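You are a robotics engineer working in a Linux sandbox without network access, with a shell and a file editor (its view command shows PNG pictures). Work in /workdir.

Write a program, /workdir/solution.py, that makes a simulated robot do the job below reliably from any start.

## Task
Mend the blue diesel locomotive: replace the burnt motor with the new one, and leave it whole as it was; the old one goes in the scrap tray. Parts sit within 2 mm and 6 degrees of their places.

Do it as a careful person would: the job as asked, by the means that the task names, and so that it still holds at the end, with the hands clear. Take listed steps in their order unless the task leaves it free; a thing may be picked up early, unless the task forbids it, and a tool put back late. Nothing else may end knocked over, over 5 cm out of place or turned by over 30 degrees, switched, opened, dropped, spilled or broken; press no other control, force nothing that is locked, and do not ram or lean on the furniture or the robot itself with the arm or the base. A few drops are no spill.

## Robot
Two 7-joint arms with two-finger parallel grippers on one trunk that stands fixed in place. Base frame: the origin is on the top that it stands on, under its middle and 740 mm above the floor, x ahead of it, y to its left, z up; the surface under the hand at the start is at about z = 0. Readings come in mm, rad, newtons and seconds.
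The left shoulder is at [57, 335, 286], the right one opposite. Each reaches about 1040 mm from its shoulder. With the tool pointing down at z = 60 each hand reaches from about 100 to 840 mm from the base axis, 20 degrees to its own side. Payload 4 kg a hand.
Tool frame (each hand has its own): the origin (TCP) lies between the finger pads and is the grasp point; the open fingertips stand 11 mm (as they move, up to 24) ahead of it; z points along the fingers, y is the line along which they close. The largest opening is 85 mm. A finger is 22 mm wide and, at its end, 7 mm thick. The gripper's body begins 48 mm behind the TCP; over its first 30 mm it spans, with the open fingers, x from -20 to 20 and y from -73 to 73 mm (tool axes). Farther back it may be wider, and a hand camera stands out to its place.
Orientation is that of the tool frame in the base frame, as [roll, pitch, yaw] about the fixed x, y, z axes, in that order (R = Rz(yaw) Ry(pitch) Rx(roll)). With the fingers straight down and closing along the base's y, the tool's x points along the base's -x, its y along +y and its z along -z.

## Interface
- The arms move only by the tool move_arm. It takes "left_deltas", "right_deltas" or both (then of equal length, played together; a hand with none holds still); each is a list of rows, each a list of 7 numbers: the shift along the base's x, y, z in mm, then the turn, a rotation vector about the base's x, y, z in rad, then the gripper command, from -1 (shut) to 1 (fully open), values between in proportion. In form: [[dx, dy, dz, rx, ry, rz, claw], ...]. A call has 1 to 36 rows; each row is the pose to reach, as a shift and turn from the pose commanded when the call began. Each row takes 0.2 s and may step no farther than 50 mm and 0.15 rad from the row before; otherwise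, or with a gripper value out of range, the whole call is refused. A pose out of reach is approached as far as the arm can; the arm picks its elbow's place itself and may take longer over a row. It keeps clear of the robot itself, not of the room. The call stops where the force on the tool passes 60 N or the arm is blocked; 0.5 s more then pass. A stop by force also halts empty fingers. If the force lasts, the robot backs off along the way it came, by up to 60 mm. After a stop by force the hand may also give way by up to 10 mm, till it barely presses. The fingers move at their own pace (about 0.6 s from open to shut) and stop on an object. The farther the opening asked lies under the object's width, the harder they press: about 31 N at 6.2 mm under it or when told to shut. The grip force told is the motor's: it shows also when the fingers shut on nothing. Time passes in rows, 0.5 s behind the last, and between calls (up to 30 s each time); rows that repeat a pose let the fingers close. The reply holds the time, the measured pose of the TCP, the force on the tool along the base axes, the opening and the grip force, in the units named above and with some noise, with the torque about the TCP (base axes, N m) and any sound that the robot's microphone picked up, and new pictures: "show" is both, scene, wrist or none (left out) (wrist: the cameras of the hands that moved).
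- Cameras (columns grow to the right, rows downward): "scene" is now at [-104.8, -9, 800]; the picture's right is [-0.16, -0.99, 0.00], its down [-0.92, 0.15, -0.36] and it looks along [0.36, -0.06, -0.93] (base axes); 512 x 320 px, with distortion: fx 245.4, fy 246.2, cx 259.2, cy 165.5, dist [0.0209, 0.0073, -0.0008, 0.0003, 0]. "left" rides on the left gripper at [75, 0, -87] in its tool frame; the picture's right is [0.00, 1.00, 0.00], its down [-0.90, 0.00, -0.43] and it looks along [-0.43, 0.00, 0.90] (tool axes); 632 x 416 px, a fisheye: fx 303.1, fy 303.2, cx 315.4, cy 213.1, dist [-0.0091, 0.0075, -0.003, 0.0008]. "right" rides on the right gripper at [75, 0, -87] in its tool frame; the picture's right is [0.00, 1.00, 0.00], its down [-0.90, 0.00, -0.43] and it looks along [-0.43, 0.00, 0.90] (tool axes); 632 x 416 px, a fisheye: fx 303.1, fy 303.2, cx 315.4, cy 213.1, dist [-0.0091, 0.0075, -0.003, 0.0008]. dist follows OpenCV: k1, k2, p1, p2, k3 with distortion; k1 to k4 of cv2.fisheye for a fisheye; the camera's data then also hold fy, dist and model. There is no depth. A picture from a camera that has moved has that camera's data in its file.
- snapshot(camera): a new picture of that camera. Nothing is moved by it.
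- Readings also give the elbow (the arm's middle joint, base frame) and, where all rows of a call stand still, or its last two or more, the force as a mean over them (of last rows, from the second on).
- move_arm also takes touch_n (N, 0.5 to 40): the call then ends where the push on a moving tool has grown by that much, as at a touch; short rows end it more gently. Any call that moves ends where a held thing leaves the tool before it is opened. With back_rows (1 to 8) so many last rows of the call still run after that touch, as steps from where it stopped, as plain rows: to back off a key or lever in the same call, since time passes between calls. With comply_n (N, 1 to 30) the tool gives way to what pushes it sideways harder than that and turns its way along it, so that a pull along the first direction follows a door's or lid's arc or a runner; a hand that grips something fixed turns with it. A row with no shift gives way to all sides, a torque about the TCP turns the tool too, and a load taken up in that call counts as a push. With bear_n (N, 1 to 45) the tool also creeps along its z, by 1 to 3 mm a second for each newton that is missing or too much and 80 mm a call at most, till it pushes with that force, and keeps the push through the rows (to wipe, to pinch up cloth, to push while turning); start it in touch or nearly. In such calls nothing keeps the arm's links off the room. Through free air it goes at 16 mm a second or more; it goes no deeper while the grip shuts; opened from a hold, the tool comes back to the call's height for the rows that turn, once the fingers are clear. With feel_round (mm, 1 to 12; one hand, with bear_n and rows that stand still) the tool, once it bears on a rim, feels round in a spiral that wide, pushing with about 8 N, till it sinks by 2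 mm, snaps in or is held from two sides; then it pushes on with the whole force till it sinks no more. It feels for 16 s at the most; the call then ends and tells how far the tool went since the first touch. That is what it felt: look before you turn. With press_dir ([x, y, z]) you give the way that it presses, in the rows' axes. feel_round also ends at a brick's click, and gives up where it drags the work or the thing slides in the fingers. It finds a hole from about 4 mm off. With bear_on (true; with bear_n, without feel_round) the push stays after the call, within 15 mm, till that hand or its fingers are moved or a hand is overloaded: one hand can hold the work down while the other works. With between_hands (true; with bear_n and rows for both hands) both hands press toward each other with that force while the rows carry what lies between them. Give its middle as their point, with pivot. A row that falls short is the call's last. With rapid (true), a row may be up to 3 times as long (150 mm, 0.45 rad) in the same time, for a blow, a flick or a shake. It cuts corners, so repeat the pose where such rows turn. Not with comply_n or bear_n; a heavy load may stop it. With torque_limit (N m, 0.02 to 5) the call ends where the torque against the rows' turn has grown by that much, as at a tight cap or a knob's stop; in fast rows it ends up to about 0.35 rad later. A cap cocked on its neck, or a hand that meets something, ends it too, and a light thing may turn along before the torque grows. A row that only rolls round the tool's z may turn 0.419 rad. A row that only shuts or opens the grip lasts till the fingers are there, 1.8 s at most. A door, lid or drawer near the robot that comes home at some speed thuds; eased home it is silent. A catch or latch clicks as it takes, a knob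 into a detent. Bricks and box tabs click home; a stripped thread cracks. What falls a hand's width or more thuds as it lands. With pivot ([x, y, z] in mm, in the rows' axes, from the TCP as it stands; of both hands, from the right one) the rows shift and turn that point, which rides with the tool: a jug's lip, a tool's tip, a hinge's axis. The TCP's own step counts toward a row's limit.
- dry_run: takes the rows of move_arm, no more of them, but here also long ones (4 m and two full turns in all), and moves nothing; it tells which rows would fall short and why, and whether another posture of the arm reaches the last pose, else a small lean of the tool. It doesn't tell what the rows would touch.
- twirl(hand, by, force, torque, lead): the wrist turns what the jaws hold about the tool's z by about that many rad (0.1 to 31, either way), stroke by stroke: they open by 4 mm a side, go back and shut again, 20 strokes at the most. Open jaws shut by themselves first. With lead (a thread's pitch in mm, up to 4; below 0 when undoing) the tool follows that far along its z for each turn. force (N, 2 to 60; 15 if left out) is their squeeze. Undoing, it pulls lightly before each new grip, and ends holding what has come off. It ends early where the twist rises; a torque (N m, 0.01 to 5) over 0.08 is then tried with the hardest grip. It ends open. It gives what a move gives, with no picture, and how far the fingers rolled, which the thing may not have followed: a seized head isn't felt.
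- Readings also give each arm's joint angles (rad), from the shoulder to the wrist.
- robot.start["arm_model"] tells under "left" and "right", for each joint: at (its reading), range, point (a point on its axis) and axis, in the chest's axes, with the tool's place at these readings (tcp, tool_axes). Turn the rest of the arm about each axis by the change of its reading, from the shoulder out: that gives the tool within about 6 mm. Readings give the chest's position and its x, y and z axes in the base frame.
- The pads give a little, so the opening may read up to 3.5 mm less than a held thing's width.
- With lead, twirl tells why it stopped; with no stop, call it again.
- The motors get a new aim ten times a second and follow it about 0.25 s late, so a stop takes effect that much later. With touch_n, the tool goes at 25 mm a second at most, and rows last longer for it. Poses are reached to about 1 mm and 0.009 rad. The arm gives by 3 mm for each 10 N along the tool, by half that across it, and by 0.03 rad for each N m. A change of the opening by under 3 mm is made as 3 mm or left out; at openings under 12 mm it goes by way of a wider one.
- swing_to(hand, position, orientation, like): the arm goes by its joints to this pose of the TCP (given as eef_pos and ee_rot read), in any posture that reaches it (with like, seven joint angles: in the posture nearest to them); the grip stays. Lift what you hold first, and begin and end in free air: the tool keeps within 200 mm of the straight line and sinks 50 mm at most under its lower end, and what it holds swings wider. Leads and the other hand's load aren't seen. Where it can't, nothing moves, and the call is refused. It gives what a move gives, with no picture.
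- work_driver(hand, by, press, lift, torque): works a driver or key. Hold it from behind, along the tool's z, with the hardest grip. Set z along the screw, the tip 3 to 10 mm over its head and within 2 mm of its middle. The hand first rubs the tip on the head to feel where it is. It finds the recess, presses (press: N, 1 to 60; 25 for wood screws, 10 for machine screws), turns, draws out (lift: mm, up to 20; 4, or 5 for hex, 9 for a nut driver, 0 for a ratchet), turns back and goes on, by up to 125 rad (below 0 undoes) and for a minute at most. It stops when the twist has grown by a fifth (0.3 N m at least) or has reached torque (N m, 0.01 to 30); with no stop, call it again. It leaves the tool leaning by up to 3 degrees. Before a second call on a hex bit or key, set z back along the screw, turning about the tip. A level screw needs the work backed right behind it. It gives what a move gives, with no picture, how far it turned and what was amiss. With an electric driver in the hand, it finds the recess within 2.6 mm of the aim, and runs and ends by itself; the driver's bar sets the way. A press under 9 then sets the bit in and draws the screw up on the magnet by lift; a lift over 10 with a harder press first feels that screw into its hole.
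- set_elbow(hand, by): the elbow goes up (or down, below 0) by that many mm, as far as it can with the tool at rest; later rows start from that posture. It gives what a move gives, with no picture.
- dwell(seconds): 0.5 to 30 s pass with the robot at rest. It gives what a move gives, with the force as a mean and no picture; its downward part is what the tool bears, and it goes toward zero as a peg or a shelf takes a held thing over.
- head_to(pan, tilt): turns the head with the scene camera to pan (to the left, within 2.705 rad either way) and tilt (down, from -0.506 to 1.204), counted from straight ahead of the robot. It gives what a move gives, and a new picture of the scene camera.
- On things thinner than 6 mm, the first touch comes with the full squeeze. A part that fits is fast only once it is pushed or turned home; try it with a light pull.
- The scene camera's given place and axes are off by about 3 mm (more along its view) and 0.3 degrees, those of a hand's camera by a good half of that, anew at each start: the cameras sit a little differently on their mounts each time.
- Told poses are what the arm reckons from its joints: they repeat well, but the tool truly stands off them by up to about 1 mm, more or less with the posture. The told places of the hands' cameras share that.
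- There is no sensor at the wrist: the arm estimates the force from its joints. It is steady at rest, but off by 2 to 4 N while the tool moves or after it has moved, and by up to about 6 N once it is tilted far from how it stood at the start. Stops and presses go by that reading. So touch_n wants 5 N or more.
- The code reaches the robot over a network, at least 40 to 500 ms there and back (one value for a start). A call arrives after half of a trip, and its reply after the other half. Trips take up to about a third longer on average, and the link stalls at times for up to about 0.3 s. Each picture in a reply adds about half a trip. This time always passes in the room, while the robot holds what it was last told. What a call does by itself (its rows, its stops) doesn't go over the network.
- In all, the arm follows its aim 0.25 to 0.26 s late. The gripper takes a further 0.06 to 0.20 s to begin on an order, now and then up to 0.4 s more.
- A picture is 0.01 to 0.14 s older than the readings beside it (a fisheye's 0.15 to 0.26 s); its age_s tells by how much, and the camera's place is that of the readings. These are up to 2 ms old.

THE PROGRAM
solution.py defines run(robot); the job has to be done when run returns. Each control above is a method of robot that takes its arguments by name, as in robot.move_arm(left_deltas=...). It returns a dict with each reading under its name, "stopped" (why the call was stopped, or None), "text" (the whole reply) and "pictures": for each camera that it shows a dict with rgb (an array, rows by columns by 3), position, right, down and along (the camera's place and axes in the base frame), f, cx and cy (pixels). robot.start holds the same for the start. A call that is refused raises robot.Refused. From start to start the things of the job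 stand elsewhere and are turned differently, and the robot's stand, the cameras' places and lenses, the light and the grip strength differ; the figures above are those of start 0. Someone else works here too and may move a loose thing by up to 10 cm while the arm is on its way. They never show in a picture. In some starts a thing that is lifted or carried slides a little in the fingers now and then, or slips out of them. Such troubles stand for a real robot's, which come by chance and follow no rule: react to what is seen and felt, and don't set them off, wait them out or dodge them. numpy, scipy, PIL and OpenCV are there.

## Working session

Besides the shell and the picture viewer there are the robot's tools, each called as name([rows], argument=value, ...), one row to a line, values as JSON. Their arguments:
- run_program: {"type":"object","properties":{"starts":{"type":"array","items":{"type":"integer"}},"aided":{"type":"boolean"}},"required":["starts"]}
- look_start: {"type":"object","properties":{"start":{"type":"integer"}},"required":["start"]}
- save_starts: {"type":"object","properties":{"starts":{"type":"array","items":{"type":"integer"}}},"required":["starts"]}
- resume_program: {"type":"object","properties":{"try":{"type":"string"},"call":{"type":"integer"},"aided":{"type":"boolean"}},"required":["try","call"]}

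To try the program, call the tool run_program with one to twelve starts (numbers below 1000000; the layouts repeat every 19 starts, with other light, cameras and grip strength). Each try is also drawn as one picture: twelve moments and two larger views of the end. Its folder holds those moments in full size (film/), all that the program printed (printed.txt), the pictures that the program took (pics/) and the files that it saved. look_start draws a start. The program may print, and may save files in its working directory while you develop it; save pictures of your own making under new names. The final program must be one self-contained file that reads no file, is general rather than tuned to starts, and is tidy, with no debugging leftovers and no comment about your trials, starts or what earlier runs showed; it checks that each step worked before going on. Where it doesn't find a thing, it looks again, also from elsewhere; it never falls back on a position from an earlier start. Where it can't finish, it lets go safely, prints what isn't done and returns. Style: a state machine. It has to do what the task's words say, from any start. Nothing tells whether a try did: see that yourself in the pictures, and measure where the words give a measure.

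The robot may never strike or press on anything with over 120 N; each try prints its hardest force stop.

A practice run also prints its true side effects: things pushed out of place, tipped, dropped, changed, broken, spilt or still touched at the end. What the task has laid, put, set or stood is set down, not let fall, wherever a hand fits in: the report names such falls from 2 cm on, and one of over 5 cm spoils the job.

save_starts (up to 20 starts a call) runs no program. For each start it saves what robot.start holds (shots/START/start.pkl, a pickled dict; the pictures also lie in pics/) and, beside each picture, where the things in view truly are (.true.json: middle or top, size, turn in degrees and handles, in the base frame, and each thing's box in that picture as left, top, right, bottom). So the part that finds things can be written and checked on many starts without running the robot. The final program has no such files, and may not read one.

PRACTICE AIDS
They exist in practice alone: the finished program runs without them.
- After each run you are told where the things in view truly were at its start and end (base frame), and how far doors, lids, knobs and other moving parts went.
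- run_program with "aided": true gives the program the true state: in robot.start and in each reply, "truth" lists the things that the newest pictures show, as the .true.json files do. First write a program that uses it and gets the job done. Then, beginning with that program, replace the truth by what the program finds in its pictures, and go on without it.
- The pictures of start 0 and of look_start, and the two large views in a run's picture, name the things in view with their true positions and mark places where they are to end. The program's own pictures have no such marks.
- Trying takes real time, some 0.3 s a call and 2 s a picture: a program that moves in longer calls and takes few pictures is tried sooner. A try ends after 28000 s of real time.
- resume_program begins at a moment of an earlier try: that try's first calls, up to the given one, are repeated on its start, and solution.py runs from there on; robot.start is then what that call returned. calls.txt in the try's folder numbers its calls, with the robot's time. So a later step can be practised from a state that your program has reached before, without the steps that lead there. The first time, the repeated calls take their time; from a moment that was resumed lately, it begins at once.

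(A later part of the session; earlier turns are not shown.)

```bash
cd /workdir; cat dev/p1.py
```

```text
"""Replaces the burnt motor of the diesel locomotive.

Body and circuit board are lifted off and laid aside, the burnt motor goes into the scrap tray, the new one into
its seat, and board and body are pressed back on till they click. Lengths are in mm, angles in rad. The frame of a
thing lies in the middle of its underside, with x along it.
"""
import cv2
import numpy as np
from scipy.spatial.transform import Rotation

# ---------------------------------------------------------------------------------------------------- geometry

DOWN = np.diag([1.0, -1.0, -1.0, 1.0])
inverse = np.linalg.inv


def pose(x=0.0, y=0.0, z=0.0, yaw=0.0):
    c, s = np.cos(yaw), np.sin(yaw)
    return np.array([[c, -s, 0, x], [s, c, 0, y], [0, 0, 1, z], [0, 0, 0, 1.0]])


def twist(shift=(0, 0, 0), turn=(0, 0, 0)):
    frame = pose(*shift)
    frame[:3, :3] = Rotation.from_rotvec(turn).as_matrix()
    return frame


def apply(frame, points):
    return np.asarray(points, float) @ frame[:3, :3].T + frame[:3, 3]


def yaw_of(frame):
    return np.arctan2(frame[1, 0], frame[0, 0])


def wrap(angle):
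    return (angle + np.pi) % (2 * np.pi) - np.pi


def lifted(frame, by):
    return pose(z=by) @ frame


def at_height(frame, z):
    return lifted(frame, z - frame[2, 3])


def apart(a, b):
    return np.linalg.norm(a[:2, 3] - b[:2, 3])


def askew(a, b):
    """The angle between the long axes of two frames."""
    return abs(wrap(2 * (yaw_of(a) - yaw_of(b)))) / 2


def facing(frame, like):
    """The frame or its half turn, whichever heads more like the other frame."""
    return frame if frame[:2, 0] @ like[:2, 0] >= 0 else frame @ pose(yaw=np.pi)


def grid(x0, x1, y0, y1, step):
    return np.stack(np.meshgrid(np.arange(x0, x1, step), np.arange(y0, y1, step), indexing="ij"), -1)


def raised(xy, z):
    return np.concatenate([xy, np.full(xy.shape[:-1] + (1,), float(z))], -1)


def distance_to(frame, size, xy):
    """How far points lie from a rectangle."""
    local = np.abs((xy - frame[:2, 3]) @ frame[:2, :2])
    return np.linalg.norm(np.maximum(local - np.array(size[:2]) / 2, 0), axis=-1)


# ---------------------------------------------------------------------------------------------------- looks

DARK, LIGHT = (-1 / 3, -1 / 3, -1 / 3), (1 / 3, 1 / 3, 1 / 3)
GREEN, HOLE, GOLD, BRASS, RED = (-1, 1, 0), (0.5, -1, 0), (1, 0, 0), (0, 1, -1), (1, -1, 0)
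BOTH, NEAR, FAR = (1, -1), (1,), (-1,)


def tints(colours):
    """Measures of white-balanced colours whose contrasts hold in light and shade."""
    r, g, b = np.moveaxis(colours, -1, 0)
    level = (r + g + b) / 3 + 0.03
    return {"light": np.log(level), "dark": -np.log(level), "green": (g - np.maximum(r, b)) / level,
            "blue": (b - r) / level, "brass": (np.minimum(r, g) - b) / level, "red": (r - g) / level}


def cue(tint, full, *pairs, sides=BOTH):
    """At either end of a thing, the tint at a point exceeds that at a second point, or a number, by `full`."""
    def mirrored(p, sx, sy):
        return (p[0] * sx, p[1] * sy, p[2]) if isinstance(p, tuple) else p
    return [(tint, full, [(mirrored(a, sx, sy), mirrored(b, sx, sy)) for a, b in pairs for sy in sides])
            for sx in BOTH]


def edge(channel, points, normals, tangents=None, ends=BOTH):
    """Rows of point, normal, tangent and the colour channel that falls along the normal, for both sides."""
    normals = np.broadcast_to(normals, np.shape(points))
    tangents = np.cross((0, 0, 1), normals) if tangents is None else tangents
    rows = np.hstack([points, normals, tangents, np.tile(channel, (len(points), 1))])
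    return np.vstack([rows * ([sx, sy, 1] * 3 + [1, 1, 1]) for sx in ends for sy in BOTH])


def flank(channel, x0, x1, y, z, out=1, ends=BOTH):
    return edge(channel, np.linspace((x0, y, z), (x1, y, z), int((x1 - x0) / 4) + 2), (0, out, 0), ends=ends)


def butt(channel, x, y0, y1, z, out=1):
    return edge(channel, np.linspace((x, y0, z), (x, y1, z), int((y1 - y0) / 1.5) + 1), (out, 0, 0))


def ring(channel, x, z, radius, degrees, ends=BOTH):
    angles = np.radians(degrees)
    normals = np.c_[np.cos(angles), np.sin(angles), 0 * angles]
    return edge(channel, normals * radius + (x, 0, z), normals, ends=ends)


def wheel_rim(x, out, ends):
    angles = np.radians((5, 18, 31, 44))
    s, c = np.sin(angles), np.cos(angles)
    return edge(BRASS, np.c_[0 * s + x, 7 * s, 8 + 7 * c], (out, 0, 0), np.c_[0 * s, c, -s], ends)


def on_sheet(x, up):
    """A point on the face of the leaflet, which leans back from its foot."""
    return x, up * 0.5 - 89, round(up * 0.866)


class Look:
    """Cues find a thing in a picture; edges then tell its place exactly. Its near end is the camera's."""

    def __init__(self, cues, edges=()):
        self.cues = [group for groups in cues for group in groups]
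        self.edges = np.vstack(edges) if edges else None


# The roof with its two dark fans.
BODY_LOOK = Look(
    [cue("dark", 0.4, ((52, 0, 36), (63, 0, 36)), ((48, 0, 36), (37, 0, 36)), ((50, 2, 36), (50, 12, 36))),
     cue("blue", 0.08, ((10, 8, 36), 0.0), ((30, 8, 36), 0.0), ((75, 8, 36), 0.0), ((95, 8, 36), 0.0))],
    [ring(DARK, 50, 36, 8, np.arange(7.5, 180, 15))])
# The green plate with its blue block, gold tracks, chips and holes.
BOARD_LOOK = Look(
    [cue("green", 0.2, ((36, 5, 2), (36, 17, 2)), ((47, 5, 2), (57, 5, 2)), ((40, 5, 2), (40, 17, 2))),
     cue("blue", 0.4, ((8, 3, 10), (36, 3, 2)))],
    [flank(GOLD, 20, 48, 10.3, 1.7), flank(GOLD, 20, 48, 8.7, 1.7, -1), butt(GOLD, 17, 9.5, 9.5, 1.7, -1),
     butt(GREEN, 51, 1, 7, 1.6), butt(GREEN, 29, 0.7, 2.3, 2.4, -1), flank(GREEN, 23, 27, 4, 2.4, -1),
     ring(HOLE, 44, 1.6, 2.4, (20, 60, 90))])
# Two brass flywheels, and between them a bright or a scorched can.
WHEELS = cue("brass", 0.35, ((24, 2, 13), (24, 14, 8)), ((24, 2, 13), (6, 2, 16)), ((24, 2, 13), (44, 2, 8)))
WHEEL_EDGES = [flank(BRASS, 22, 27, 6.8, 8), wheel_rim(18.7, -1, NEAR), wheel_rim(29, 1, FAR)]
NEW_LOOK = Look([WHEELS, cue("light", 0.5, ((7, 3, 16), -0.9))], WHEEL_EDGES)
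BURNT_LOOK = Look([WHEELS, cue("dark", 0.5, ((7, 3, 16), 0.3))], WHEEL_EDGES)
# The stand's orange jaws, and the grey blocks with their pins. This frame lies on the table.
CHASSIS_LOOK = Look(
    [cue("red", 0.4, ((13, 21.5, 25), (13, 33, 25)), ((13, 21.5, 25), (30, 21.5, 25)), ((13, 21.5, 25), (13, 11, 25))),
     cue("blue", 0.06, ((60, 8, 47), 0.0), ((75, 8, 47), 0.0), ((92, 8, 47), 0.0))],
    [flank(DARK, 45, 100, 17.3, 29), butt(LIGHT, 38, 1, 11.5, 47, -1),
     ring(BRASS, 44, 47.3, 2, (0, 40, 80), NEAR), ring(BRASS, 44, 47.3, 2, (100, 140, 180), FAR)])
SCRAP_LOOK = Look(
    [cue("red", 0.6, ((56, 10, 12), (76, 10, 12)), ((56, 40, 12), (76, 40, 12))),
     cue("red", 0.6, ((20, 41, 12), (20, 61, 12)), ((54, 41, 12), (54, 61, 12)))],
    [flank(RED, 5, 55, 50, 15), butt(RED, 65, 5, 40, 15)])
# The white sheet with its line of title.
LEAFLET_LOOK = Look(
    [cue("light", 0.2, *[(on_sheet(x, 16), (x, -103, 0)) for x in (30, 80, 140, 185)], sides=NEAR),
     cue("light", 0.2, *[(on_sheet(196, up), on_sheet(224, up)) for up in (16, 110, 215)], sides=NEAR),
     cue("dark", 0.2, *[(on_sheet(x, 284), on_sheet(x, 215)) for x in (20, 55, 90, 125, 160)], sides=NEAR)])


# ---------------------------------------------------------------------------------------------------- seeing

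LYING = (5, 5, 3, 1e-3, 1e-3, 0.07)      # doubt in x, y, z, roll, pitch and yaw of a thing that lies flat
FALLEN = (5, 5, 5, 1e-3, 0.15, 0.07)
HELD = (3, 2, 6, 1e-3, 0.02, 0.02)


class View:
    """A picture, balanced so that the table is white. Screens are boxes that ride on the tool and hide things."""

    def __init__(self, picture, shift=(0, 0, 0), tool=None, screens=()):
        self.picture, self.tool, self.screens = picture, tool, screens
        self.eye = np.add(picture["position"], shift)
        self.axes = np.array([picture["right"], picture["down"], picture["along"]], float)
        self.rgb = picture["rgb"].astype(np.float32)
        table = raised(grid(60, 480, -480, 480, 8), 0)
        colours = self.colours(table)[self.shows(table)]
        if len(colours) < 100:
            colours = self.rgb.reshape(-1, 3)
        level = colours.sum(1)
        low, high = np.percentile(level, (50, 90))
        self.rgb /= np.median(colours[(level >= low) & (level <= high)], 0) + 1

    def pixels(self, points):
        x, y, z = np.moveaxis((points - self.eye) @ self.axes.T, -1, 0)
        p, k = self.picture, list(self.picture["dist"])
        if p["model"] == "fisheye":
            r = np.hypot(x, y) + 1e-9
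            angle = np.arctan2(r, z)
            scale = angle * np.polyval(k[::-1] + [1], angle ** 2) / r
            x, y = x * scale, y * scale
        else:
            x, y = x / z, y / z
            r2 = x * x + y * y
            scale = np.polyval([k[4], k[1], k[0], 1], r2)
            x, y = (x * scale + 2 * k[2] * x * y + k[3] * (r2 + 2 * x * x),
                    y * scale + 2 * k[3] * x * y + k[2] * (r2 + 2 * y * y))
        return np.stack([p["f"] * x + p["cx"], p["fy"] * y + p["cy"]], -1)

    def colours(self, points):
        uv = self.pixels(points).astype(np.float32)
        return cv2.remap(self.rgb, uv[..., 0], uv[..., 1], cv2.INTER_LINEAR, borderMode=cv2.BORDER_REPLICATE)

    def shows(self, points):
        uv, size = self.pixels(points), np.array(self.rgb.shape[1::-1])
        shown = ((uv > 2) & (uv < size - 3)).all(-1) & (np.linalg.norm(uv - size / 2, axis=-1) < 0.49 * size[0])
        if self.screens:
            eye = apply(inverse(self.tool), self.eye)
            rays = apply(inverse(self.tool), points) - eye + 1e-9
            for low, high in self.screens:
                a, b = (np.array(low) - eye) / rays, (np.array(high) - eye) / rays
                enter = np.minimum(a, b).max(-1)
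                shown &= (enter > np.maximum(a, b).min(-1)) | (enter > 1) | (enter < 0)
        return shown

    def search(self, look, z, area, step, allowed=None):
        """The score (0 to 1) and frame of the best place in an area for a thing whose underside is at z."""
        points = [p for _, _, pairs in look.cues for pair in pairs for p in pair if isinstance(p, tuple)]
        rim = int(max(np.hypot(*p[:2]) for p in points) / step) + 2
        cells = grid(*np.add(area, np.array([-1, 1, -1, 1]) * rim * step), step)
        places = cells[rim:-rim, rim:-rim]
        layers = {}
        for height in {p[2] for p in points}:
            plane = raised(cells, z + height)
            colours = cv2.GaussianBlur(self.colours(plane), (0, 0), 0.6)
            colours[~self.shows(plane)] = np.nan
            layers[height] = tints(colours)

        def tint_at(tint, point, turn):
            if not isinstance(point, tuple):
                return point
            i, j = np.rint(apply(turn, point)[:2] / step).astype(int) + rim
            return layers[point[2]][tint][i:i + places.shape[0], j:j + places.shape[1]]

        mask = allowed(places) if allowed else 1
        best = (-1.0, None)
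        for yaw in np.radians(np.arange(-180, 0, 3)):
            turn, total = pose(yaw=yaw), 0
            for tint, full, pairs in look.cues:
                contrasts = [(tint_at(tint, a, turn) - tint_at(tint, b, turn)) * (2 / full) for a, b in pairs]
                met = sum(np.nan_to_num(np.tanh(contrast), nan=0.3) for contrast in contrasts)
                total = total + np.log(np.maximum(met / len(pairs), 0.03))
            score = cv2.GaussianBlur(np.exp(total / len(look.cues)), (0, 0), 0.7) * mask
            i, j = np.unravel_index(score.argmax(), score.shape)
            if score[i, j] > best[0]:
                best = (float(score[i, j]), pose(*places[i, j], z, yaw))
        return best

    def probe(self, edges, frame, span):
        """For each edge point: how its channel falls across the edge, and how the edge shifts with the frame."""
        points, normals, tangents, channels = np.split(edges, 4, axis=1)
        offsets = np.arange(-span - 0.6, span + 0.7, 0.2)
        lines = points[:, None] + offsets[:, None] * normals[:, None]
        profile = sum(np.einsum("nkc,nc->nk", self.colours(apply(frame, lines + s * tangents[:, None])), channels)
                      for s in (-0.6, 0, 0.6)) / 3
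        fall = cv2.GaussianBlur(-np.gradient(profile, 0.2, axis=1), (9, 1), 1.5)[:, 3:-3]
        shown = self.shows(apply(frame, lines[:, 3:-3]))
        spots = apply(frame, points)
        scale = np.linalg.norm(self.pixels(apply(frame, points + normals)) - self.pixels(spots), axis=1)
        pull = np.cross(tangents, (spots - self.eye) @ frame[:3, :3])
        pull /= (pull * normals).sum(1, keepdims=True)
        slopes = np.hstack([pull, np.cross(points, pull)])
        return offsets[3:-3], fall * shown / scale[:, None], shown.all(1), scale, slopes

    def fit(self, look, guess, doubt=LYING):
        """Pulls a look's edges onto the picture's. Gives the share of them that match, and the frame."""
        flip = pose(yaw=np.pi * (guess[:3, 0] @ (self.eye - guess[:3, 3]) < 0))
        frame, doubt, total = guess @ flip, np.array(doubt), np.zeros(6)
        for freedoms, width in (([1, 5], 1.3), ([0, 2], 1.6), ([1, 5], 0.4), ([0, 2], 0.6)):
            offsets, fall, _, scale, slopes = self.probe(look.edges, frame, 14)
            merit = cv2.GaussianBlur(np.sqrt(np.maximum(fall, 0)), (15, 1), 2 * width) * scale[:, None]
            trials = np.zeros((41 * 41, 6))
            trials[:, freedoms] = grid(-20, 21, -20, 21, 1).reshape(-1, 2) / 20 * width * doubt[freedoms]
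            index = np.clip(np.rint((trials @ slopes.T - offsets[0]) / 0.2).astype(int), 0, len(offsets) - 1)
            sums = merit[np.arange(len(merit)), index].sum(1) + 1e-6
            change = trials[(sums * (1 - 0.01 * (((trials + total) / doubt) ** 2).sum(1))).argmax()]
            frame, total = frame @ twist(change[:3], change[3:]), total + change
        # A seventh freedom lets both flanks swell alike, as blur and a slanting view make them do.
        flanks = np.abs(look.edges[:, 4:5]) > 0.99
        stiffness = np.diag(np.r_[doubt, 0.5] ** -2)
        for span in (1.6, 1.2, 1.2):
            offsets, fall, seen, scale, slopes = self.probe(look.edges, frame, span)
            k = 1 + (fall * np.exp(-0.5 * (offsets / span) ** 2))[:, 1:-1].argmax(1)
            before, peak, after = (fall[np.arange(len(k)), k + d] for d in (-1, 0, 1))
            miss = offsets[k] + 0.1 * np.clip((before - after) / np.minimum(before - 2 * peak + after, -1e-6), -3, 3)
            strong = seen * np.clip(peak / 0.02, 0, 1) ** 2
            slopes, change = np.hstack([slopes, flanks]), np.zeros(7)
            for _ in range(6):
                left = miss - slopes @ change
                weights = strong * (scale / 0.7) ** 2 / (1 + (left / (0.4 * span)) ** 2) ** 2
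                change = np.linalg.solve(slopes.T @ (slopes * weights[:, None]) + stiffness,
                                         slopes.T @ (weights * miss) - stiffness @ np.r_[total, 0])
            frame, total = frame @ twist(change[:3], change[3:6]), total + change[:6]
        matched = strong * (np.abs(left) * np.minimum(scale, 1.5) < 0.7)
        return matched.sum() / max(seen.sum(), 0.4 * len(seen)), frame @ flip

    def bare_room(self, cells, step):
        """For each cell of the table, how far it lies from anything that is not bare table."""
        plane = raised(cells, 0)
        colours = cv2.GaussianBlur(self.colours(plane), (0, 0), 0.8)
        slope = np.hypot(*np.gradient(np.log(colours + 0.05), axis=(0, 1))).max(-1)
        bare = (slope < 0.05) & (np.ptp(colours, axis=-1) < 0.15) & (colours.mean(-1) > 0.45) & self.shows(plane)
        return step * cv2.distanceTransform(bare.astype(np.uint8), cv2.DIST_L2, 5)
```

```bash
cd /workdir; sed -n 1,380p dev/p2.py
```

```text
# ---------------------------------------------------------------------------------------------------- arms

OPEN = 85.0
LOOK_Z, WIDE_LOOK_Z = 130, 230           # heights of the TCP for looking and for empty travel
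WRIST = 309.5                            # from the TCP back to the middle of the wrist
REACH = (255, 722)                       # from the shoulder to the wrist
STOWED_JOINTS = [-1.0, 0.15, 0.0, 1.9, 0.0, 1.1, 1.6]


class Trouble(Exception):
    """A step went wrong and may be tried again."""


class Hopeless(Exception):
    """The job can't be finished."""


class Arm:
    def __init__(self, robot, name):
        self.robot, self.name, self.reply = robot, name, robot.start
        self.side = 1 if name == "left" else -1
        self.shoulder = np.array([60, self.side * 335, 286])
        self.easy_yaw = -self.side * np.pi / 2
        self.opening = OPEN
        self.camera_shift = None         # of the hand's camera from its told place, in tool axes
        self.load = None                 # the part in the fingers,
        self.grasp = None                # its frame in the tool's,
        self.held_width = 0.0            # and the opening read when it was taken
        self.clicked = False

    def reading(self, key):
        return self.reply[f"{self.name}_{key}"]

    @property
    def tool(self):
        frame = pose(*self.reading("eef_pos"))
        frame[:3, :3] = Rotation.from_euler("xyz", self.reading("ee_rot")).as_matrix()
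        return frame

    @property
    def carried(self):
        return self.tool @ self.grasp

    @property
    def push(self):
        return self.reply.get(f"{self.name}_mean force", self.reading("force"))[2]

    def strain(self, tool):
        """How far the wrist is turned from its easy yaw."""
        return wrap(yaw_of(tool) - self.easy_yaw)

    def to_wrist(self, tool):
        return apply(tool, (0, 0, -WRIST)) - self.shoulder

    def reaches(self, tool, rise=0):
        return all(REACH[0] < np.linalg.norm(self.to_wrist(lifted(tool, z))) < REACH[1] for z in (0, rise))

    def within_reach(self, tool):
        """The nearest pose at that height that is in reach and clear of the trunk."""
        tool = pose(max(0, 125 - tool[0, 3])) @ tool
        out = self.to_wrist(tool)
        low, high = np.sqrt(np.maximum(np.square(REACH) - out[2] ** 2, 0))
        radius = np.linalg.norm(out[:2])
        return pose(*(out[:2] * (np.clip(radius, low, high) / radius - 1))) @ tool

    def send(self, rows, **options):
        """Plays rows of shift and turn. Tells whether a touch ended them."""
        claw = 2 * self.opening / OPEN - 1
        rows = [[*map(float, row), claw] for row in rows]
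        self.reply = self.robot.move_arm(**{f"{self.name}_deltas": rows}, **options)
        self.clicked |= "snap" in str(self.reply.get("heard"))
        stopped = self.reply["stopped"]
        if self.load and ("left the tool" in str(stopped) or self.reading("width") < self.held_width - 1.6):
            part, self.load.frame, self.load = self.load, self.carried, None
            part.fallen = True
            raise Trouble(f"the {part.name} slipped out of the fingers")
        if stopped and not ("touch_n" in options or "bear_n" in options):
            raise Trouble(f"the {self.name} hand was stopped: {stopped}")
        return bool(stopped)

    def move(self, *frames, step=40, hold=0, **options):
        """Takes the tool straight from frame to frame. Tells whether a touch ended the move."""
        path = [self.tool]
        for goal in frames:
            start = path[-1]
            shift, turn = goal[:3, 3] - start[:3, 3], Rotation.from_matrix(goal[:3, :3] @ start[:3, :3].T).as_rotvec()
            count = int(np.ceil(max(1, np.linalg.norm(shift) / step, np.linalg.norm(turn) / 0.13)))
            for share in np.arange(1, count + 1) / count:
                path.append(twist(start[:3, 3] + shift * share, turn * share))
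                path[-1][:3, :3] = path[-1][:3, :3] @ start[:3, :3]
        path = path[1:] + [path[-1]] * hold
        for first in range(0, len(path), 34):
            here = self.tool
            rows = [np.r_[f[:3, 3] - here[:3, 3], Rotation.from_matrix(f[:3, :3] @ here[:3, :3].T).as_rotvec()]
                    for f in path[first:first + 34]]
            if self.send(rows, **options):
                return True
        if np.linalg.norm(self.tool[:3, 3] - path[-1][:3, 3]) > 12:
            raise Trouble(f"the {self.name} hand fell short of its aim")
        return False

    def settle(self, tool, within):
        for _ in range(4):
            if apart(self.tool, tool) <= within:
                break
            self.move(tool, hold=1)

    def set_fingers(self, opening):
        self.opening = opening
        self.send([np.zeros(6)] * 2)

    def travel_to(self, tool):
        """The way for the empty hand: up, across and down, turning the wrist by way of its easy yaw."""
        here, height = self.tool, max(LOOK_Z, tool[2, 3])
        if apart(here, tool) < 20 and askew(here, tool) < 0.3 and abs(self.strain(here) - self.strain(tool)) < 0.3:
            return [tool]
        middle = (here[:2, 3] + tool[:2, 3]) / 2
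        halfway = pose(*middle, max(height, here[2, 3]), self.easy_yaw + (self.strain(here) + self.strain(tool)) / 2)
        return [at_height(here, max(LOOK_Z, here[2, 3])), self.within_reach(halfway @ DOWN), at_height(tool, height), tool]

    def look(self, *frames, step=40):
        self.move(*frames, step=step, hold=2, show="wrist")
        if self.camera_shift is None:
            self.gauge_camera()
        return self.view()

    def view(self, at_load=False):
        """The newest picture of this hand, less what the gripper and, unless it is the subject, the load hide."""
        half = self.reading("width") / 2
        screens = [((-22, -45, -80), (22, 45, -45))]
        for thick, inner, outer, top, tip in ((12.5, half - 0.5, half + 10, -20, 25), (21, half - 4, 75, -60, -17)):
            screens += [((-thick, inner, top), (thick, outer, tip)), ((-thick, -outer, top), (thick, -inner, tip))]
        if self.load and not at_load:
            for x, y, z in self.load.blocks:
                corners = apply(self.grasp, [(sx * (x + 1), sy * (y + 1), h) for sx in BOTH for sy in BOTH for h in (0, z)])
                screens.append((corners.min(0), corners.max(0)))
        return View(self.reply["pictures"][self.name], self.tool[:3, :3] @ self.camera_shift, self.tool, screens)

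    def gauge_camera(self):
        """Where the open fingertips show tells how far the camera sits from its told place, across and along."""
        edges = flank(DARK, 1, 8, self.reading("width") / 2, 11, -1, NEAR)
        offsets, fall, *_ = View(self.reply["pictures"][self.name]).probe(edges, self.tool, 7)
        plus, minus = (offsets[np.median(half, 0).argmax()] for half in np.split(fall, 2))
        self.camera_shift = np.clip([0, (plus - minus) / 2, -(plus + minus) / 0.87], -4, 4)

    def see_load(self):
        """Measures in the newest picture how the load sits in the fingers. Tells whether it sits squarely."""
        match, frame = self.view(at_load=True).fit(self.load.look, self.carried, HELD)
        if match > 0.6:
            self.grasp = inverse(self.tool) @ frame
        return match > 0.6

    def gate(self):
        return pose(280, self.side * 330, 260, -self.side * 1.2) @ DOWN

    def stow(self):
        """Takes the hand out to its own side. Shelves may hang ahead, so it comes back level before it rises."""
        self.opening = OPEN
        here = self.tool
        clear = self.within_reach(at_height(here, max(here[2, 3], 200)))
        back = pose(min(0, 300 - clear[0, 3])) @ clear
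        aside = back.copy()
        aside[:3, 3] = 280, self.side * max(320, self.side * here[1, 3]), 280
        self.move(clear, back, aside)
        turned = Rotation.from_matrix((pose(yaw=-self.side * 0.6) @ DOWN)[:3, :3]).as_euler("xyz")
        try:
            self.reply = self.robot.swing_to(hand=self.name, position=[230, self.side * 620, 250],
                                             orientation=turned.tolist(), like=STOWED_JOINTS)
        except self.robot.Refused:
            self.move(self.gate(), pose(230, self.side * 620, 250, -self.side * 0.6) @ DOWN)

    def deploy(self):
        self.move(self.gate(), pose(240, self.side * 50, 260, self.easy_yaw) @ DOWN)


# ---------------------------------------------------------------------------------------------------- things

class Thing:
    def __init__(self, name, look, size, levels=(0,)):
        self.name, self.look, self.size, self.levels = name, look, size, levels
        self.frame = None                # where it was seen last
        self.fallen = False


class Part(Thing):
    """Blocks are half length, half width and height of the boxes that make up its shape."""

    def __init__(self, name, look, blocks, seat_z, grip_z, width, squeeze, clicks, seated=True):
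        length, breadth, height = np.max(blocks, 0)
        super().__init__(name, look, (2 * length, 2 * breadth, height), (2, 16, 30, 46))
        self.blocks, self.seat_z, self.grip_z = blocks, seat_z, grip_z
        self.width, self.squeeze, self.clicks, self.seated = width, squeeze, clicks, seated


MOTOR_BLOCKS = [(17, 10, 16), (35.5, 7, 15)]
TRAY_FLOOR = 4
LOW_CARRY, HIGH_CARRY = 30, 68           # of a load's underside: over the trays, and over the locomotive
WORKPLACE = (90, 520, -520, 520)
CELL = 4
ROBOT_FEET = [(pose(), (140, 110)), (pose(60, 335), (120, 120)), (pose(60, -335), (120, 120))]
HEAD_POSES = [(0.0, 1.15), (-0.45, 1.1), (0.45, 1.1), (0.0, 0.95)]
ASIDE, SCRAP, SEAT = "aside", "in the scrap tray", "in its place"
MOST_SETBACKS = 7


# ---------------------------------------------------------------------------------------------------- the job

class Repair:
    """A state machine. Each state is a method that returns the next one, or None at the end."""

    def __init__(self, robot):
        self.robot = robot
        self.arms = [Arm(robot, "right"), Arm(robot, "left")]
        self.arm = None                  # the arm at work; the other one is stowed
        self.body = Part("body", BODY_LOOK, [(107, 17.5, 36)], 29, 31, 35, 0, True)
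        self.board = Part("circuit board", BOARD_LOOK, [(51, 12, 2.5), (15, 8, 10)], 47, 27, 16, 0, True)
        self.burnt = Part("burnt motor", BURNT_LOOK, MOTOR_BLOCKS, 29, 28, 20, 17.5, False)
        self.new = Part("new motor", NEW_LOOK, MOTOR_BLOCKS, 29, 28, 20, 17.5, False, seated=False)
        self.chassis = Thing("chassis", CHASSIS_LOOK, (270, 70, 57))
        self.scrap = Thing("scrap tray", SCRAP_LOOK, (130, 100, 16))
        self.leaflet = Thing("leaflet", LEAFLET_LOOK, (420, 193, 265))
        self.parts = [self.body, self.board, self.burnt, self.new]
        self.steps = [(self.body, ASIDE), (self.board, ASIDE), (self.burnt, SCRAP),
                      (self.new, SEAT), (self.board, SEAT), (self.body, SEAT)]
        self.cells = grid(*WORKPLACE, CELL)
        self.room = None                 # how much bare table lies round each cell
        self.taken = []                  # spots that turned out not to be free
        self.hold = None                 # the tool's frame in the part's, for the grip to come
        self.detour = False              # the part is to be laid aside and taken up anew
        self.target = None
        self.board_play = np.eye(4)      # the chassis' frame in that of the board on it
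        self.setbacks = 0

    part = property(lambda self: self.steps[0][0])
    goal = property(lambda self: self.steps[0][1])

    def run(self):
        state = self.survey
        while state:
            try:
                state = state()
            except (Trouble, self.robot.Refused) as trouble:
                print(f"Setback: {trouble}.")
                self.setbacks += 1
                state = self.recover if self.setbacks <= MOST_SETBACKS else self.give_up
            except Hopeless as reason:
                print(f"Stopping: {reason}.")
                state = self.give_up

    # ------------------------------------------------------------------------------------------------ states

    def survey(self):
        """Stows both arms and finds the things with the head's camera."""
        for arm in self.arms:
            arm.stow()
        wanted = [(self.body, self.body.seat_z), (self.scrap, 0), (self.new, TRAY_FLOOR)]
        for view in self.head_views():
            for thing, z in wanted:
                if thing.frame is None:
                    score, frame = view.search(thing.look, z, WORKPLACE, 3, self.before_leaflet)
                    thing.frame = frame if score > 0.8 else None
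            if all(thing.frame is not None for thing, _ in wanted):
                break
        for thing, _ in wanted:
            if thing.frame is None:
                self.track_down(thing)
        self.chassis.frame = at_height(self.body.frame, 0)
        self.new.frame = facing(self.new.frame, self.body.frame)
        return self.find

    def find(self):
        """Brings a hand that can take the part over it."""
        part = self.part
        if part.seated:
            part.frame = at_height(self.chassis.frame, part.seat_z)
        for _ in range(4):
            expected = part.frame
            self.use(self.plan_grip())
            self.track_down(part)
            if part.seated:
                self.chassis.frame = at_height(part.frame, 0)
            if self.goal == SCRAP and self.in_scrap(part):
                return self.check
            if apart(part.frame, expected) < 20 and askew(part.frame, expected) < 0.2:
                return self.grip
        raise Trouble(f"the {part.name} is not where it was a moment ago")

    def grip(self):
        arm, part = self.arm, self.part
        arm.opening = part.width + 18
        hover = lifted(part.frame @ self.hold, part.size[2] + 34 - part.grip_z)
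        match, frame = arm.look(*arm.travel_to(hover)).fit(part.look, part.frame, FALLEN if part.fallen else LYING)
        if match < 0.6:
            raise Trouble(f"the {part.name} doesn't show clearly from close by")
        part.frame = frame
        tool = self.resting(part) @ self.hold
        arm.settle(at_height(tool, arm.tool[2, 3]), 0.7)
        if arm.move(tool, step=5, touch_n=8):
            if arm.tool[2, 3] > tool[2, 3] + 5:
                return self.nudge
            arm.move(lifted(arm.tool, 2))
        arm.set_fingers(part.squeeze)
        width = arm.reading("width")
        if abs(width - part.width) > 1.6 or arm.reading("grip_force") < 8:
            raise Trouble(f"the fingers closed to {width:.1f} mm, which is not the width of the {part.name}")
        arm.load, arm.held_width, arm.grasp = part, width, inverse(arm.tool) @ frame
        arm.grasp[1, 3] = 0
        return self.lift

    def nudge(self):
        """A finger has landed on something beside the part: pushes the part a little away from it."""
        arm = self.arm
        blocked_side = np.sign(np.cross(arm.tool[:3, 1], (0, 0, 1)) @ arm.reading("wrist_torque"))
        clear = lifted(arm.tool, 1.5)
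        arm.move(clear)
        arm.move(clear @ pose(y=-blocked_side * 22), step=3, touch_n=10)
        arm.move(clear @ pose(y=-blocked_side * 12))
        raise Trouble(f"something lies too close to the {self.part.name}")

    def lift(self):
        """Draws the part straight up, off its catches if it has any."""
        arm, part = self.arm, self.part
        part.seated = part.fallen = False
        arm.move(lifted(arm.tool, 8), step=2)
        arm.look(lifted(arm.tool, max(0, self.headroom(arm.carried) - arm.carried[2, 3])), step=12)
        self.detour |= not arm.see_load()
        if self.detour or self.goal == ASIDE:
            return self.carry_aside
        return self.carry_to_scrap if self.goal == SCRAP else self.carry_to_seat

    def carry_aside(self):
        self.target = self.free_spot()
        self.carry(self.target)
        return self.set_down

    def carry_to_scrap(self):
        for _ in range(3):
            self.target = facing(at_height(self.scrap.frame, TRAY_FLOOR), self.arm.carried)
            if not self.arm.reaches(self.target @ inverse(self.arm.grasp), 30):
                break
            if not self.recognise(self.carry(self.target), self.scrap):
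                break
            if apart(self.scrap.frame, self.target) < 12 and askew(self.scrap.frame, self.target) < 0.3:
                return self.set_down
        return self.lose_sight_of(self.scrap)

    def carry_to_seat(self):
        """Stops short of the seat, where one picture shows both the load and the chassis, and measures both."""
        arm, part = self.arm, self.part
        for _ in range(3):
            seat = self.seat(part)
            if not arm.reaches(seat @ inverse(arm.grasp), 40):
                break
            ahead = facing(seat, arm.tool)
            stops = [ahead @ pose(-22, side * 50 * (part is self.body)) for side in BOTH]
            view = self.carry(facing(max(stops, key=self.elbow_room), seat))
            if not arm.see_load():
                self.detour = True
                return self.carry_aside
            if not self.see_chassis(view):
                break
            if apart(self.seat(part), seat) < 8 and askew(self.seat(part), seat) < 0.08:
                return self.insert
        return self.lose_sight_of(self.chassis)

    def set_down(self):
        arm, part = self.arm, self.part
        arm.see_load()
        tool = self.target @ inverse(arm.grasp)
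        arm.move(lifted(tool, -10), step=3, touch_n=6)
        if arm.carried[2, 3] > self.target[2, 3] + 8:
            self.taken.append(self.target)
            self.detour = True
            raise Trouble(f"the {part.name} met something before it was down")
        self.release()
        return self.check

    def insert(self):
```

```bash
cd /workdir; sed -n 381,800p dev/p2.py; cat dev/wrap.py
```

```text
        """Lowers the part into its seat, and presses it till it clicks if it is of that kind."""
        arm, part = self.arm, self.part
        seat = self.seat(part)
        arm.move(at_height(seat, arm.carried[2, 3]) @ inverse(arm.grasp), step=20)
        above = lifted(seat, (61 if part is self.body else 56) - part.seat_z)
        arm.look(above @ inverse(arm.grasp), step=10)
        if not arm.see_load():
            raise Trouble(f"the {part.name} has shifted in the fingers")
        arm.clicked = False
        arm.settle(above @ inverse(arm.grasp), 0.25)
        for _ in range(4):
            arm.move(lifted(seat, -6) @ inverse(arm.grasp), step=3, touch_n=6)
            if self.gap(seat) < 2.5 or not self.coax(seat):
                break
        if self.gap(seat) >= 2.5 and not arm.clicked:
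            raise Trouble(f"the {part.name} stands {self.gap(seat):.1f} mm above its seat")
        return self.press if part.clicks else self.leave_seated

    def press(self):
        arm = self.arm
        for _ in range(12):
            if arm.clicked or arm.push > 40:
                break
            arm.send([(0, 0, -2.5, 0, 0, 0)])
        if not arm.clicked:
            raise Trouble(f"the {self.part.name} didn't click")
        arm.send([(0, 0, max(arm.push, 0) / 2.6, 0, 0, 0)])
        return self.leave_seated

    def leave_seated(self):
        self.release()
        self.part.seated = True
        return self.check

    def check(self):
        """Looks whether the part lies as it should, and goes on to the next step if so."""
        arm, part = self.arm, self.part
        view = self.track_down(part, LOOK_Z - 25)
        if self.detour:
            self.detour = False
            return self.find
        if self.goal == SCRAP:
            if not self.recognise(view, self.scrap):
                self.track_down(self.scrap)
            done = self.in_scrap(part)
        elif self.goal == SEAT:
            done = self.sits_right(view)
        else:
            done = part.frame[2, 3] < 8
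        if not done:
            part.seated = False
            raise Trouble(f"the {part.name} is not {self.goal}")
        print(f"The {part.name} is {self.goal}.")
        self.steps.pop(0)
        self.setbacks = 0
        return self.find if self.steps else self.finish

    def recover(self):
        """Gets the hand free after a setback, and picks the step up again."""
        arm = self.arm
        if arm is None:
            return self.survey if self.chassis.frame is None else self.find
        if arm.load:
            rise = max(0, self.headroom(arm.carried) - arm.carried[2, 3])
            arm.look(lifted(arm.tool, rise), step=10)
            self.detour |= not arm.see_load() or self.setbacks % 3 == 0
            return self.carry_to_seat if self.goal == SEAT and not self.detour else self.carry_aside
        self.detour = False
        arm.set_fingers(max(arm.opening, self.part.width + 18))
        arm.move(at_height(arm.tool, max(arm.tool[2, 3], LOOK_Z - 25)), step=20)
        return self.find

    def finish(self):
        self.use(None)
        print("The locomotive is mended.")

    def give_up(self):
        """Sets down what the hand holds, takes the hand away and tells what is left to do."""
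        arm = self.arm
        for action in (self.carry_aside, lambda: arm.move(lifted(arm.tool, -90), step=4, touch_n=6), self.release):
            try:
                if arm and arm.load:
                    action()
            except (Trouble, Hopeless, self.robot.Refused) as trouble:
                print(f"While letting go: {trouble}.")
        try:
            self.use(None)
        except (Trouble, self.robot.Refused) as trouble:
            print(f"While withdrawing: {trouble}.")
        print("Not done: " + "; ".join(f"{part.name} {goal}" for part, goal in self.steps) + ".")

    # ------------------------------------------------------------------------------------------------ finding

    def head_views(self):
        """Pictures from the head, turned ever farther. They also renew the leaflet's place and the bare table."""
        self.use(None)
        for number, (pan, tilt) in enumerate(HEAD_POSES):
            view = View(self.robot.head_to(pan=pan, tilt=tilt)["pictures"]["scene"])
            if number == 0:
                self.room = view.bare_room(self.cells, CELL)
            if number == 0 or self.leaflet.frame is None:
                score, frame = view.search(LEAFLET_LOOK, 0, (300, 700, -350, 350), 5)
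                self.leaflet.frame = frame if score > 0.7 else self.leaflet.frame
            yield view

    def before_leaflet(self, xy):
        """Keeps searches off the leaflet, whose pictures look like the parts."""
        if self.leaflet.frame is None:
            return np.ones(xy.shape[:-1], bool)
        return distance_to(self.leaflet.frame @ pose(y=160), (430, 500), xy) > 0

    def recognise(self, view, thing, centre=None, spread=150):
        """Looks for a thing in a hand's picture, and notes its frame if it is there."""
        x, y = (thing.frame if centre is None else centre)[:2, 3]
        area = (x - spread, x + spread, y - spread, y + spread)
        levels = thing.levels if thing.fallen or thing.frame is None else [thing.frame[2, 3]]
        best = (0.0, None)
        for z in levels:
            score, frame = view.search(thing.look, z, area, 2, self.before_leaflet)
            if score > 0.7:
                match, frame = view.fit(thing.look, frame, FALLEN if thing.fallen else LYING)
                if match > 0.6 and score * match > best[0]:
                    best = (score * match, frame)
        if best[0]:
            thing.frame = best[1] if thing.frame is None else facing(best[1], thing.frame)
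        return bool(best[0])

    def look_down_on(self, frame, z):
        arms = [self.arm] if self.arm else []
        self.use(min(arms + self.arms, key=lambda arm: apart(arm.within_reach(at_height(frame, z) @ DOWN), frame) > 70))
        arm = self.arm
        upright = pose(*frame[:2, 3], z, yaw_of(frame))
        same_way = askew(upright, arm.tool) < 0.3 and apart(upright, arm.tool) < 60
        tool = facing(upright, arm.tool if same_way else pose(yaw=arm.easy_yaw)) @ DOWN
        way = arm.travel_to(arm.within_reach(tool))
        if arm.tool[2, 3] < LOOK_Z - 40:
            arm.move(at_height(arm.tool, LOOK_Z - 30))
        arm.opening = OPEN
        return arm.look(*way)

    def track_down(self, thing, z=LOOK_Z):
        """Finds a thing: where it was, then from higher up, then with the head, then all over the table."""
        if thing.frame is not None:
            for height, spread in ((z, 150), (WIDE_LOOK_Z, 220)):
                view = self.look_down_on(thing.frame, height)
                if self.recognise(view, thing, spread=spread):
                    return view
                thing.fallen = isinstance(thing, Part)
        for view in self.head_views():
            score, frame = max((view.search(thing.look, level, WORKPLACE, 3, self.before_leaflet)
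                                for level in thing.levels), key=lambda found: found[0])
            if score > 0.8:
                view = self.look_down_on(frame, LOOK_Z)
                if self.recognise(view, thing, frame):
                    return view
                break
        for y in (-300, -100, 100, 300):
            place = pose(250, y, 0, np.pi / 2)
            view = self.look_down_on(place, WIDE_LOOK_Z)
            if self.recognise(view, thing, place, 220):
                return view
        raise Hopeless(f"the {thing.name} can't be found")

    def see_chassis(self, view):
        """Measures the chassis past the load. Where the board is on, that stands in for it."""
        if self.board.seated:
            self.board.frame = self.chassis.frame @ inverse(self.board_play)
            found = self.recognise(view, self.board)
            self.chassis.frame = self.board.frame @ self.board_play
            return found
        match, frame = view.fit(CHASSIS_LOOK, self.chassis.frame, (3, 3, 1.5, 1e-3, 1e-3, 0.03))
        if match > 0.7:
            self.chassis.frame = frame
        return match > 0.7 or self.recognise(view, self.chassis)

    def lose_sight_of(self, thing):
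        """The goal has moved out of sight or reach: lays the load aside and goes to look for it."""
        self.detour = True
        self.carry_aside()
        self.set_down()
        self.detour = False
        if thing is self.chassis and self.board.seated:
            self.track_down(self.board)
            self.chassis.frame = self.board.frame @ self.board_play
        else:
            self.track_down(thing)
        raise Trouble(f"the {thing.name} was not where it had been")

    # ------------------------------------------------------------------------------------------------ judging

    def seat(self, part):
        return facing(lifted(self.chassis.frame, part.seat_z), part.frame)

    def gap(self, seat):
        return self.arm.carried[2, 3] - seat[2, 3]

    def resting(self, part):
        """The part's frame, upright, and at the height of what it rests on where that is plain."""
        z = part.frame[2, 3]
        level = part.seat_z if part.seated else min((0, TRAY_FLOOR, part.seat_z), key=lambda level: abs(level - z))
        if part.size[2] != MOTOR_BLOCKS[0][2] and level == TRAY_FLOOR and not part.fallen:
            level = 0
        return pose(*part.frame[:2, 3], level if abs(level - z) < 5 else z, yaw_of(part.frame))

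    def in_scrap(self, part):
        ends = apply(part.frame, [(-30, 0, 0), (30, 0, 0)])[:, :2]
        return part.frame[2, 3] < 10 and not distance_to(self.scrap.frame, (126, 96), ends).any()

    def sits_right(self, view):
        """Compares the seated part with the chassis as the same picture shows it."""
        part = self.part
        if part is self.body:
            seat = self.seat(part)
        else:
            along = 1e-3 if part is self.board else 3          # the board hides what marks the chassis lengthwise
            guess = lifted(part.frame, -part.seat_z) if part is self.board else self.chassis.frame
            guess = pose(*guess[:3, 3], yaw_of(guess))
            match, frame = view.fit(CHASSIS_LOOK, guess, (along, 3, along, 1e-3, 1e-3, 0.03))
            if match < 0.4 or apart(frame, self.chassis.frame) > 4:
                return False
            self.chassis.frame = frame
            seat = self.seat(part)
            if part is self.board:
                self.board_play = inverse(part.frame) @ frame
        return apart(part.frame, seat) < 2 and askew(part.frame, seat) < 0.06 and abs(part.frame[2, 3] - seat[2, 3]) < 4

    # ------------------------------------------------------------------------------------------------ planning

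    def use(self, arm):
        if arm is not self.arm:
            if self.arm:
                self.arm.stow()
            self.arm = arm
            if arm:
                arm.deploy()

    def plan_grip(self):
        """Chooses arm and hold. A part that no arm can take all the way is laid aside between them."""
        part = self.part
        source = self.resting(part)
        ends = {ASIDE: source, SEAT: self.seat(part),
                SCRAP: facing(at_height(self.scrap.frame, TRAY_FLOOR), source)}[self.goal]
        options = []
        for arm in self.arms:
            for lean in (0,) if part.seated else (0, 0.25, -0.25, 0.45, -0.45):
                for turn in (0, np.pi):
                    hold = (pose(z=part.grip_z - 23 + 11 * abs(lean), yaw=turn) @ twist(turn=(0, lean, 0))
                            @ pose(z=23) @ DOWN)
                    through = arm.reaches(ends @ hold, 40) and not (lean and self.goal == SEAT)
                    strain = max(abs(arm.strain(frame @ hold)) for frame in (source, ends))
                    cost = 100 * (not arm.reaches(source @ hold, 60)) + 10 * (not through) + 50 * abs(lean)
                    options.append((cost + (arm is not (self.arm or self.arms[0])) + strain / 10, arm, hold, through))
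        _, arm, self.hold, through = min(options, key=lambda option: option[0])
        self.detour = not through
        return arm

    def tall_room(self, xy):
        """How far points lie from the leaflet and the robot's own feet."""
        boxes = ROBOT_FEET + [(self.leaflet.frame, self.leaflet.size)] * (self.leaflet.frame is not None)
        return np.min([distance_to(frame, size, xy) for frame, size in boxes], 0)

    def elbow_room(self, frame):
        return self.tall_room(frame[:2, 3])

    def headroom(self, frame):
        """The height at which the load clears what lies under it there."""
        length, breadth, _ = self.arm.load.size
        spine = apply(frame, np.linspace((-length / 2, 0, 0), (length / 2, 0, 0), 9))[:, :2]
        tall = [(self.chassis.frame, (216, 44), HIGH_CARRY)]
        if not self.body.seated and self.arm.load is not self.body:
            tall.append((self.body.frame, self.body.size, LOW_CARRY + 18))
        return max([LOW_CARRY] + [height for place, size, height in tall
                                  if distance_to(place, size, spine).min() < breadth / 2 + 30])

    def carry(self, goal):
        """Carries the load over a place, no higher than the things on the way ask for, and looks."""
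        arm = self.arm
        start = arm.carried
        turn = arm.strain(goal @ inverse(arm.grasp)) - arm.strain(arm.tool)
        count = int(max(apart(start, goal) / 20, abs(turn) / 0.08)) + 1
        way = [pose(*(start[:2, 3] + (goal - start)[:2, 3] * share), 0, yaw_of(start) + turn * share)
               for share in np.arange(count + 1) / count]
        needs = np.array([self.headroom(frame) for frame in way])
        heights = [(needs - 10 * np.maximum(np.abs(np.arange(count + 1) - i) - 1, 0)).max() for i in range(count + 1)]
        return arm.look(*[lifted(frame, z) @ inverse(arm.grasp) for frame, z in zip(way, heights)], step=25)

    def free_spot(self):
        """A nearby place on the bare table with room for the load and the fingers, and a clear way to it."""
        arm, part = self.arm, self.part
        start, places = arm.carried, grid(125, 480, -440, 440, 8).reshape(-1, 2).astype(float)
        others = [(thing.frame, thing.size) for thing in (self.chassis, self.scrap, *self.parts)
                  if thing is not part and thing.frame is not None] + [(frame, part.size) for frame in self.taken]

        def room(xy):
            i, j = np.clip(np.rint((xy - self.cells[0, 0]) / CELL), 0, np.array(self.room.shape) - 1).astype(int).T
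            return np.min([self.room[i, j] + 4, self.tall_room(xy) - 8] + [distance_to(*other, xy) for other in others], 0)

        reach = [np.linalg.norm(places - some.shoulder[:2], axis=1) for some in self.arms]
        reach = {some: (out > REACH[0] + 10) & (out < REACH[1] - 30) for some, out in zip(self.arms, reach)}
        shared = np.logical_and(*reach.values())
        spine = np.linspace(-0.5, 0.5, 9) * (part.size[0] - 20)
        best = (-np.inf, 0, None)
        for turn in np.radians((0, -20, 20, -40, 40, -60, 60, -80, 80)):
            yaw = yaw_of(start) + turn
            if abs(arm.strain(arm.tool) + turn) > max(1.1, abs(arm.strain(arm.tool))):
                continue
            along = np.array([np.cos(yaw), np.sin(yaw)])
            margin = [room(places + along * k) - part.size[1] / 2 - 14 for k in spine] + [room(places) - 48]
            for share in (0.25, 0.5, 0.75):
                middle, heading = start[:2, 3] + (places - start[:2, 3]) * share, yaw_of(start) + turn * share
                margin += [self.tall_room(middle + k * np.array([np.cos(heading), np.sin(heading)])) - need
                           for k, need in ((spine[0], 10), (0, 45), (spine[-1], 10))]
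            margin = np.where(reach[arm], np.min(margin, 0), -99)
            merit = (np.minimum(margin, 14) - 0.03 * np.linalg.norm(places - start[:2, 3], axis=1) - 2 * abs(turn)
                     + shared * (30 if self.detour else 4))
            i = np.where(margin > -8, merit, merit - 100).argmax()
            if merit[i] - 100 * (margin[i] <= -8) > best[0]:
                best = (merit[i] - 100 * (margin[i] <= -8), margin[i], pose(*places[i], 0, yaw))
        if best[1] < -14:
            raise Hopeless(f"there is no room to lay the {part.name} down")
        return best[2]

    # ------------------------------------------------------------------------------------------------ handling

    def coax(self, seat):
        """Leans on a part that has stopped short, so that its lead-in can take it. Tells whether it sank."""
        arm, before = self.arm, self.gap(seat)
        for _ in range(3):
            if arm.clicked or self.gap(seat) < 2.5 or arm.push > 12:
                break
            arm.send([(0, 0, -2.5, 0, 0, 0)])
        return self.gap(seat) >= 2.5 and self.gap(seat) < before - 2.5 and not arm.clicked

    def release(self):
        arm, part = self.arm, self.arm.load
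        part.frame, arm.load = arm.carried, None
        part.frame = pose(*part.frame[:3, 3], yaw_of(part.frame))
        arm.set_fingers(part.width + 14)
        arm.move(arm.tool @ pose(z=-part.size[2] - 8), step=12)


def run(robot):
    Repair(robot).run()


# ======== DEV WRAPPER
import pickle as _pk, traceback as _tb, builtins as _bi
np.set_printoptions(precision=1,suppress=True,linewidth=200)
_f=open('log.txt','w'); _T={}; _N=[0]; _J=[None]; _t=[0]
def _log(*a): _bi.print(*a,file=_f,flush=True)
def print(*a):
    _log('>>>',*a)
    if not str(a[0]).startswith('The '): _bi.print(_t[0],*a)
_NAMES={'body':'locomotive body','chassis':'diesel chassis','scrap tray':'diesel scrap'}
def _tf(n):
    t=_T.get(_NAMES.get(n,n))
    if not t: return None
    return pose(*t.get('centre',t.get('top'))[:2],0 if n in('chassis','scrap tray') else t['foot_top_z'][0],np.radians(t['yaw']))
def _e(n,F):
    G=_tf(n)
    if G is None or F is None: return ''
    D=inverse(G)@facing(F,G); return f'{n}:err{np.r_[D[:3,3],np.degrees(yaw_of(D))]}'+(f" TILT{_T[_NAMES.get(n,n)]['tilt']}" if _T[_NAMES.get(n,n)].get('tilt',0)>2 else '')
class _R:
    def __init__(s,r): s._r=r; s.start=r.start; s.Refused=r.Refused
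    def __getattr__(s,k):
        def f(**kw):
            r=getattr(s._r,k)(**kw); _t[0]=r.get('t',_t[0]); J=_J[0]
            held=J.arm.load.name if J.arm and J.arm.load else None
            for t in r.get('truth',[]):
                if 'size' not in t: continue
                o=_T.get(t['name']); _T[t['name']]=t; c=lambda t:np.array(t.get('centre',t.get('top')))
                if o and t['name']!=_NAMES.get(held,held) and np.abs(c(t)-c(o)).max()>2.5: _log('   MOVED',_t[0],c(o),o['yaw'],'->',t['name'],c(t),t['yaw'],t.get('tilt'))
            ex=[l for l in r['text'].split('\n') if not l.startswith(('left_','right_','chest','head','t:','left joints','right joints','truth')) and 'changed by as much' not in l]
            if ex: _log('   ',_t[0],k,ex)
            if J.arm and k=='move_arm' and J.arm.load and (_S[0] in('insert','press') and not kw.get('show') or 'touch_n' in kw):
                a=J.arm; old=a.reply; a.reply=r
                D=inverse(J.seat(a.load) if _S[0] in('insert','press') else J.target if J.target is not None else np.eye(4))@a.carried
                _log('      ',_t[0],'off',np.r_[D[:3,3],np.degrees(yaw_of(D))],'F',r[a.name+'_force'],'touch' if r['stopped'] else ''); a.reply=old
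            for cam,p in r.get('pictures',{}).items():
                _N[0]+=1; p=dict(p,read={k:v for k,v in r.items() if k!='pictures'},cam=cam,T=dict(_T))
                _pk.dump(p,open(f"{_N[0]:02d}_{_S[0]}_{J.steps[0][0].name.split()[0] if J.steps else ''}.pkl",'wb'))
            return r
        return f
_S=['']
def _state(name):
    f=getattr(Repair,name)
    def g(s):
        _S[0]=name
        try: return f(s)
        finally:
            a=s.arm; p=s.steps[0][0] if s.steps else s.body
            x=f'{a.name[0]} tcp{a.tool[:3,3]} ' if a else ''
            if a and a.load: x+=f'grasp{a.grasp[:3,3]} pitch{np.degrees(a.grasp[0,2]):.1f} w{a.reading("width")} g{a.reading("grip_force")} '+_e(p.name,a.carried)
            elif name in('find','survey'): x+=_e(p.name,p.frame)
            if name=='carry_to_seat': x+=' '+_e('chassis',s.chassis.frame)
            if name=='check': x+=str(_T.get(_NAMES.get(_P[0],_P[0])))
            if name=='survey': x+=_e('new motor',s.new.frame)
            _P[0]=p.name
            _log(_t[0],name,f'pic{_N[0]}',x,'DETOUR' if s.detour else '')
    setattr(Repair,name,g)
_P=['']
for _n in 'survey find grip nudge lift carry_aside carry_to_scrap carry_to_seat set_down insert press leave_seated check recover finish give_up right_it'.split():
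    if hasattr(Repair,_n): _state(_n)
_fit=View.fit
def _fit2(s,look,guess,doubt=LYING):
    m,F=_fit(s,look,guess,doubt)
    if m<0.8: _log('      weak fit',[k for k,v in globals().items() if v is look][0],round(m,2),f'pic{_N[0]}',F[:3,3])
    return m,F
View.fit=_fit2
_gc=Arm.gauge_camera
def _gc2(s): _gc(s); _log('   camera',s.name,s.camera_shift)
Arm.gauge_camera=_gc2
def run(robot):
    for t in robot.start.get('truth',[]):
        if 'size' in t: _T[t['name']]=t
    J=_J[0]=Repair(_R(robot))
    try: J.run()
    except Exception: _log(_tb.format_exc()); _bi.print(_tb.format_exc()[-600:])
    _bi.print('left:',len(J.steps),'t',_t[0])
```

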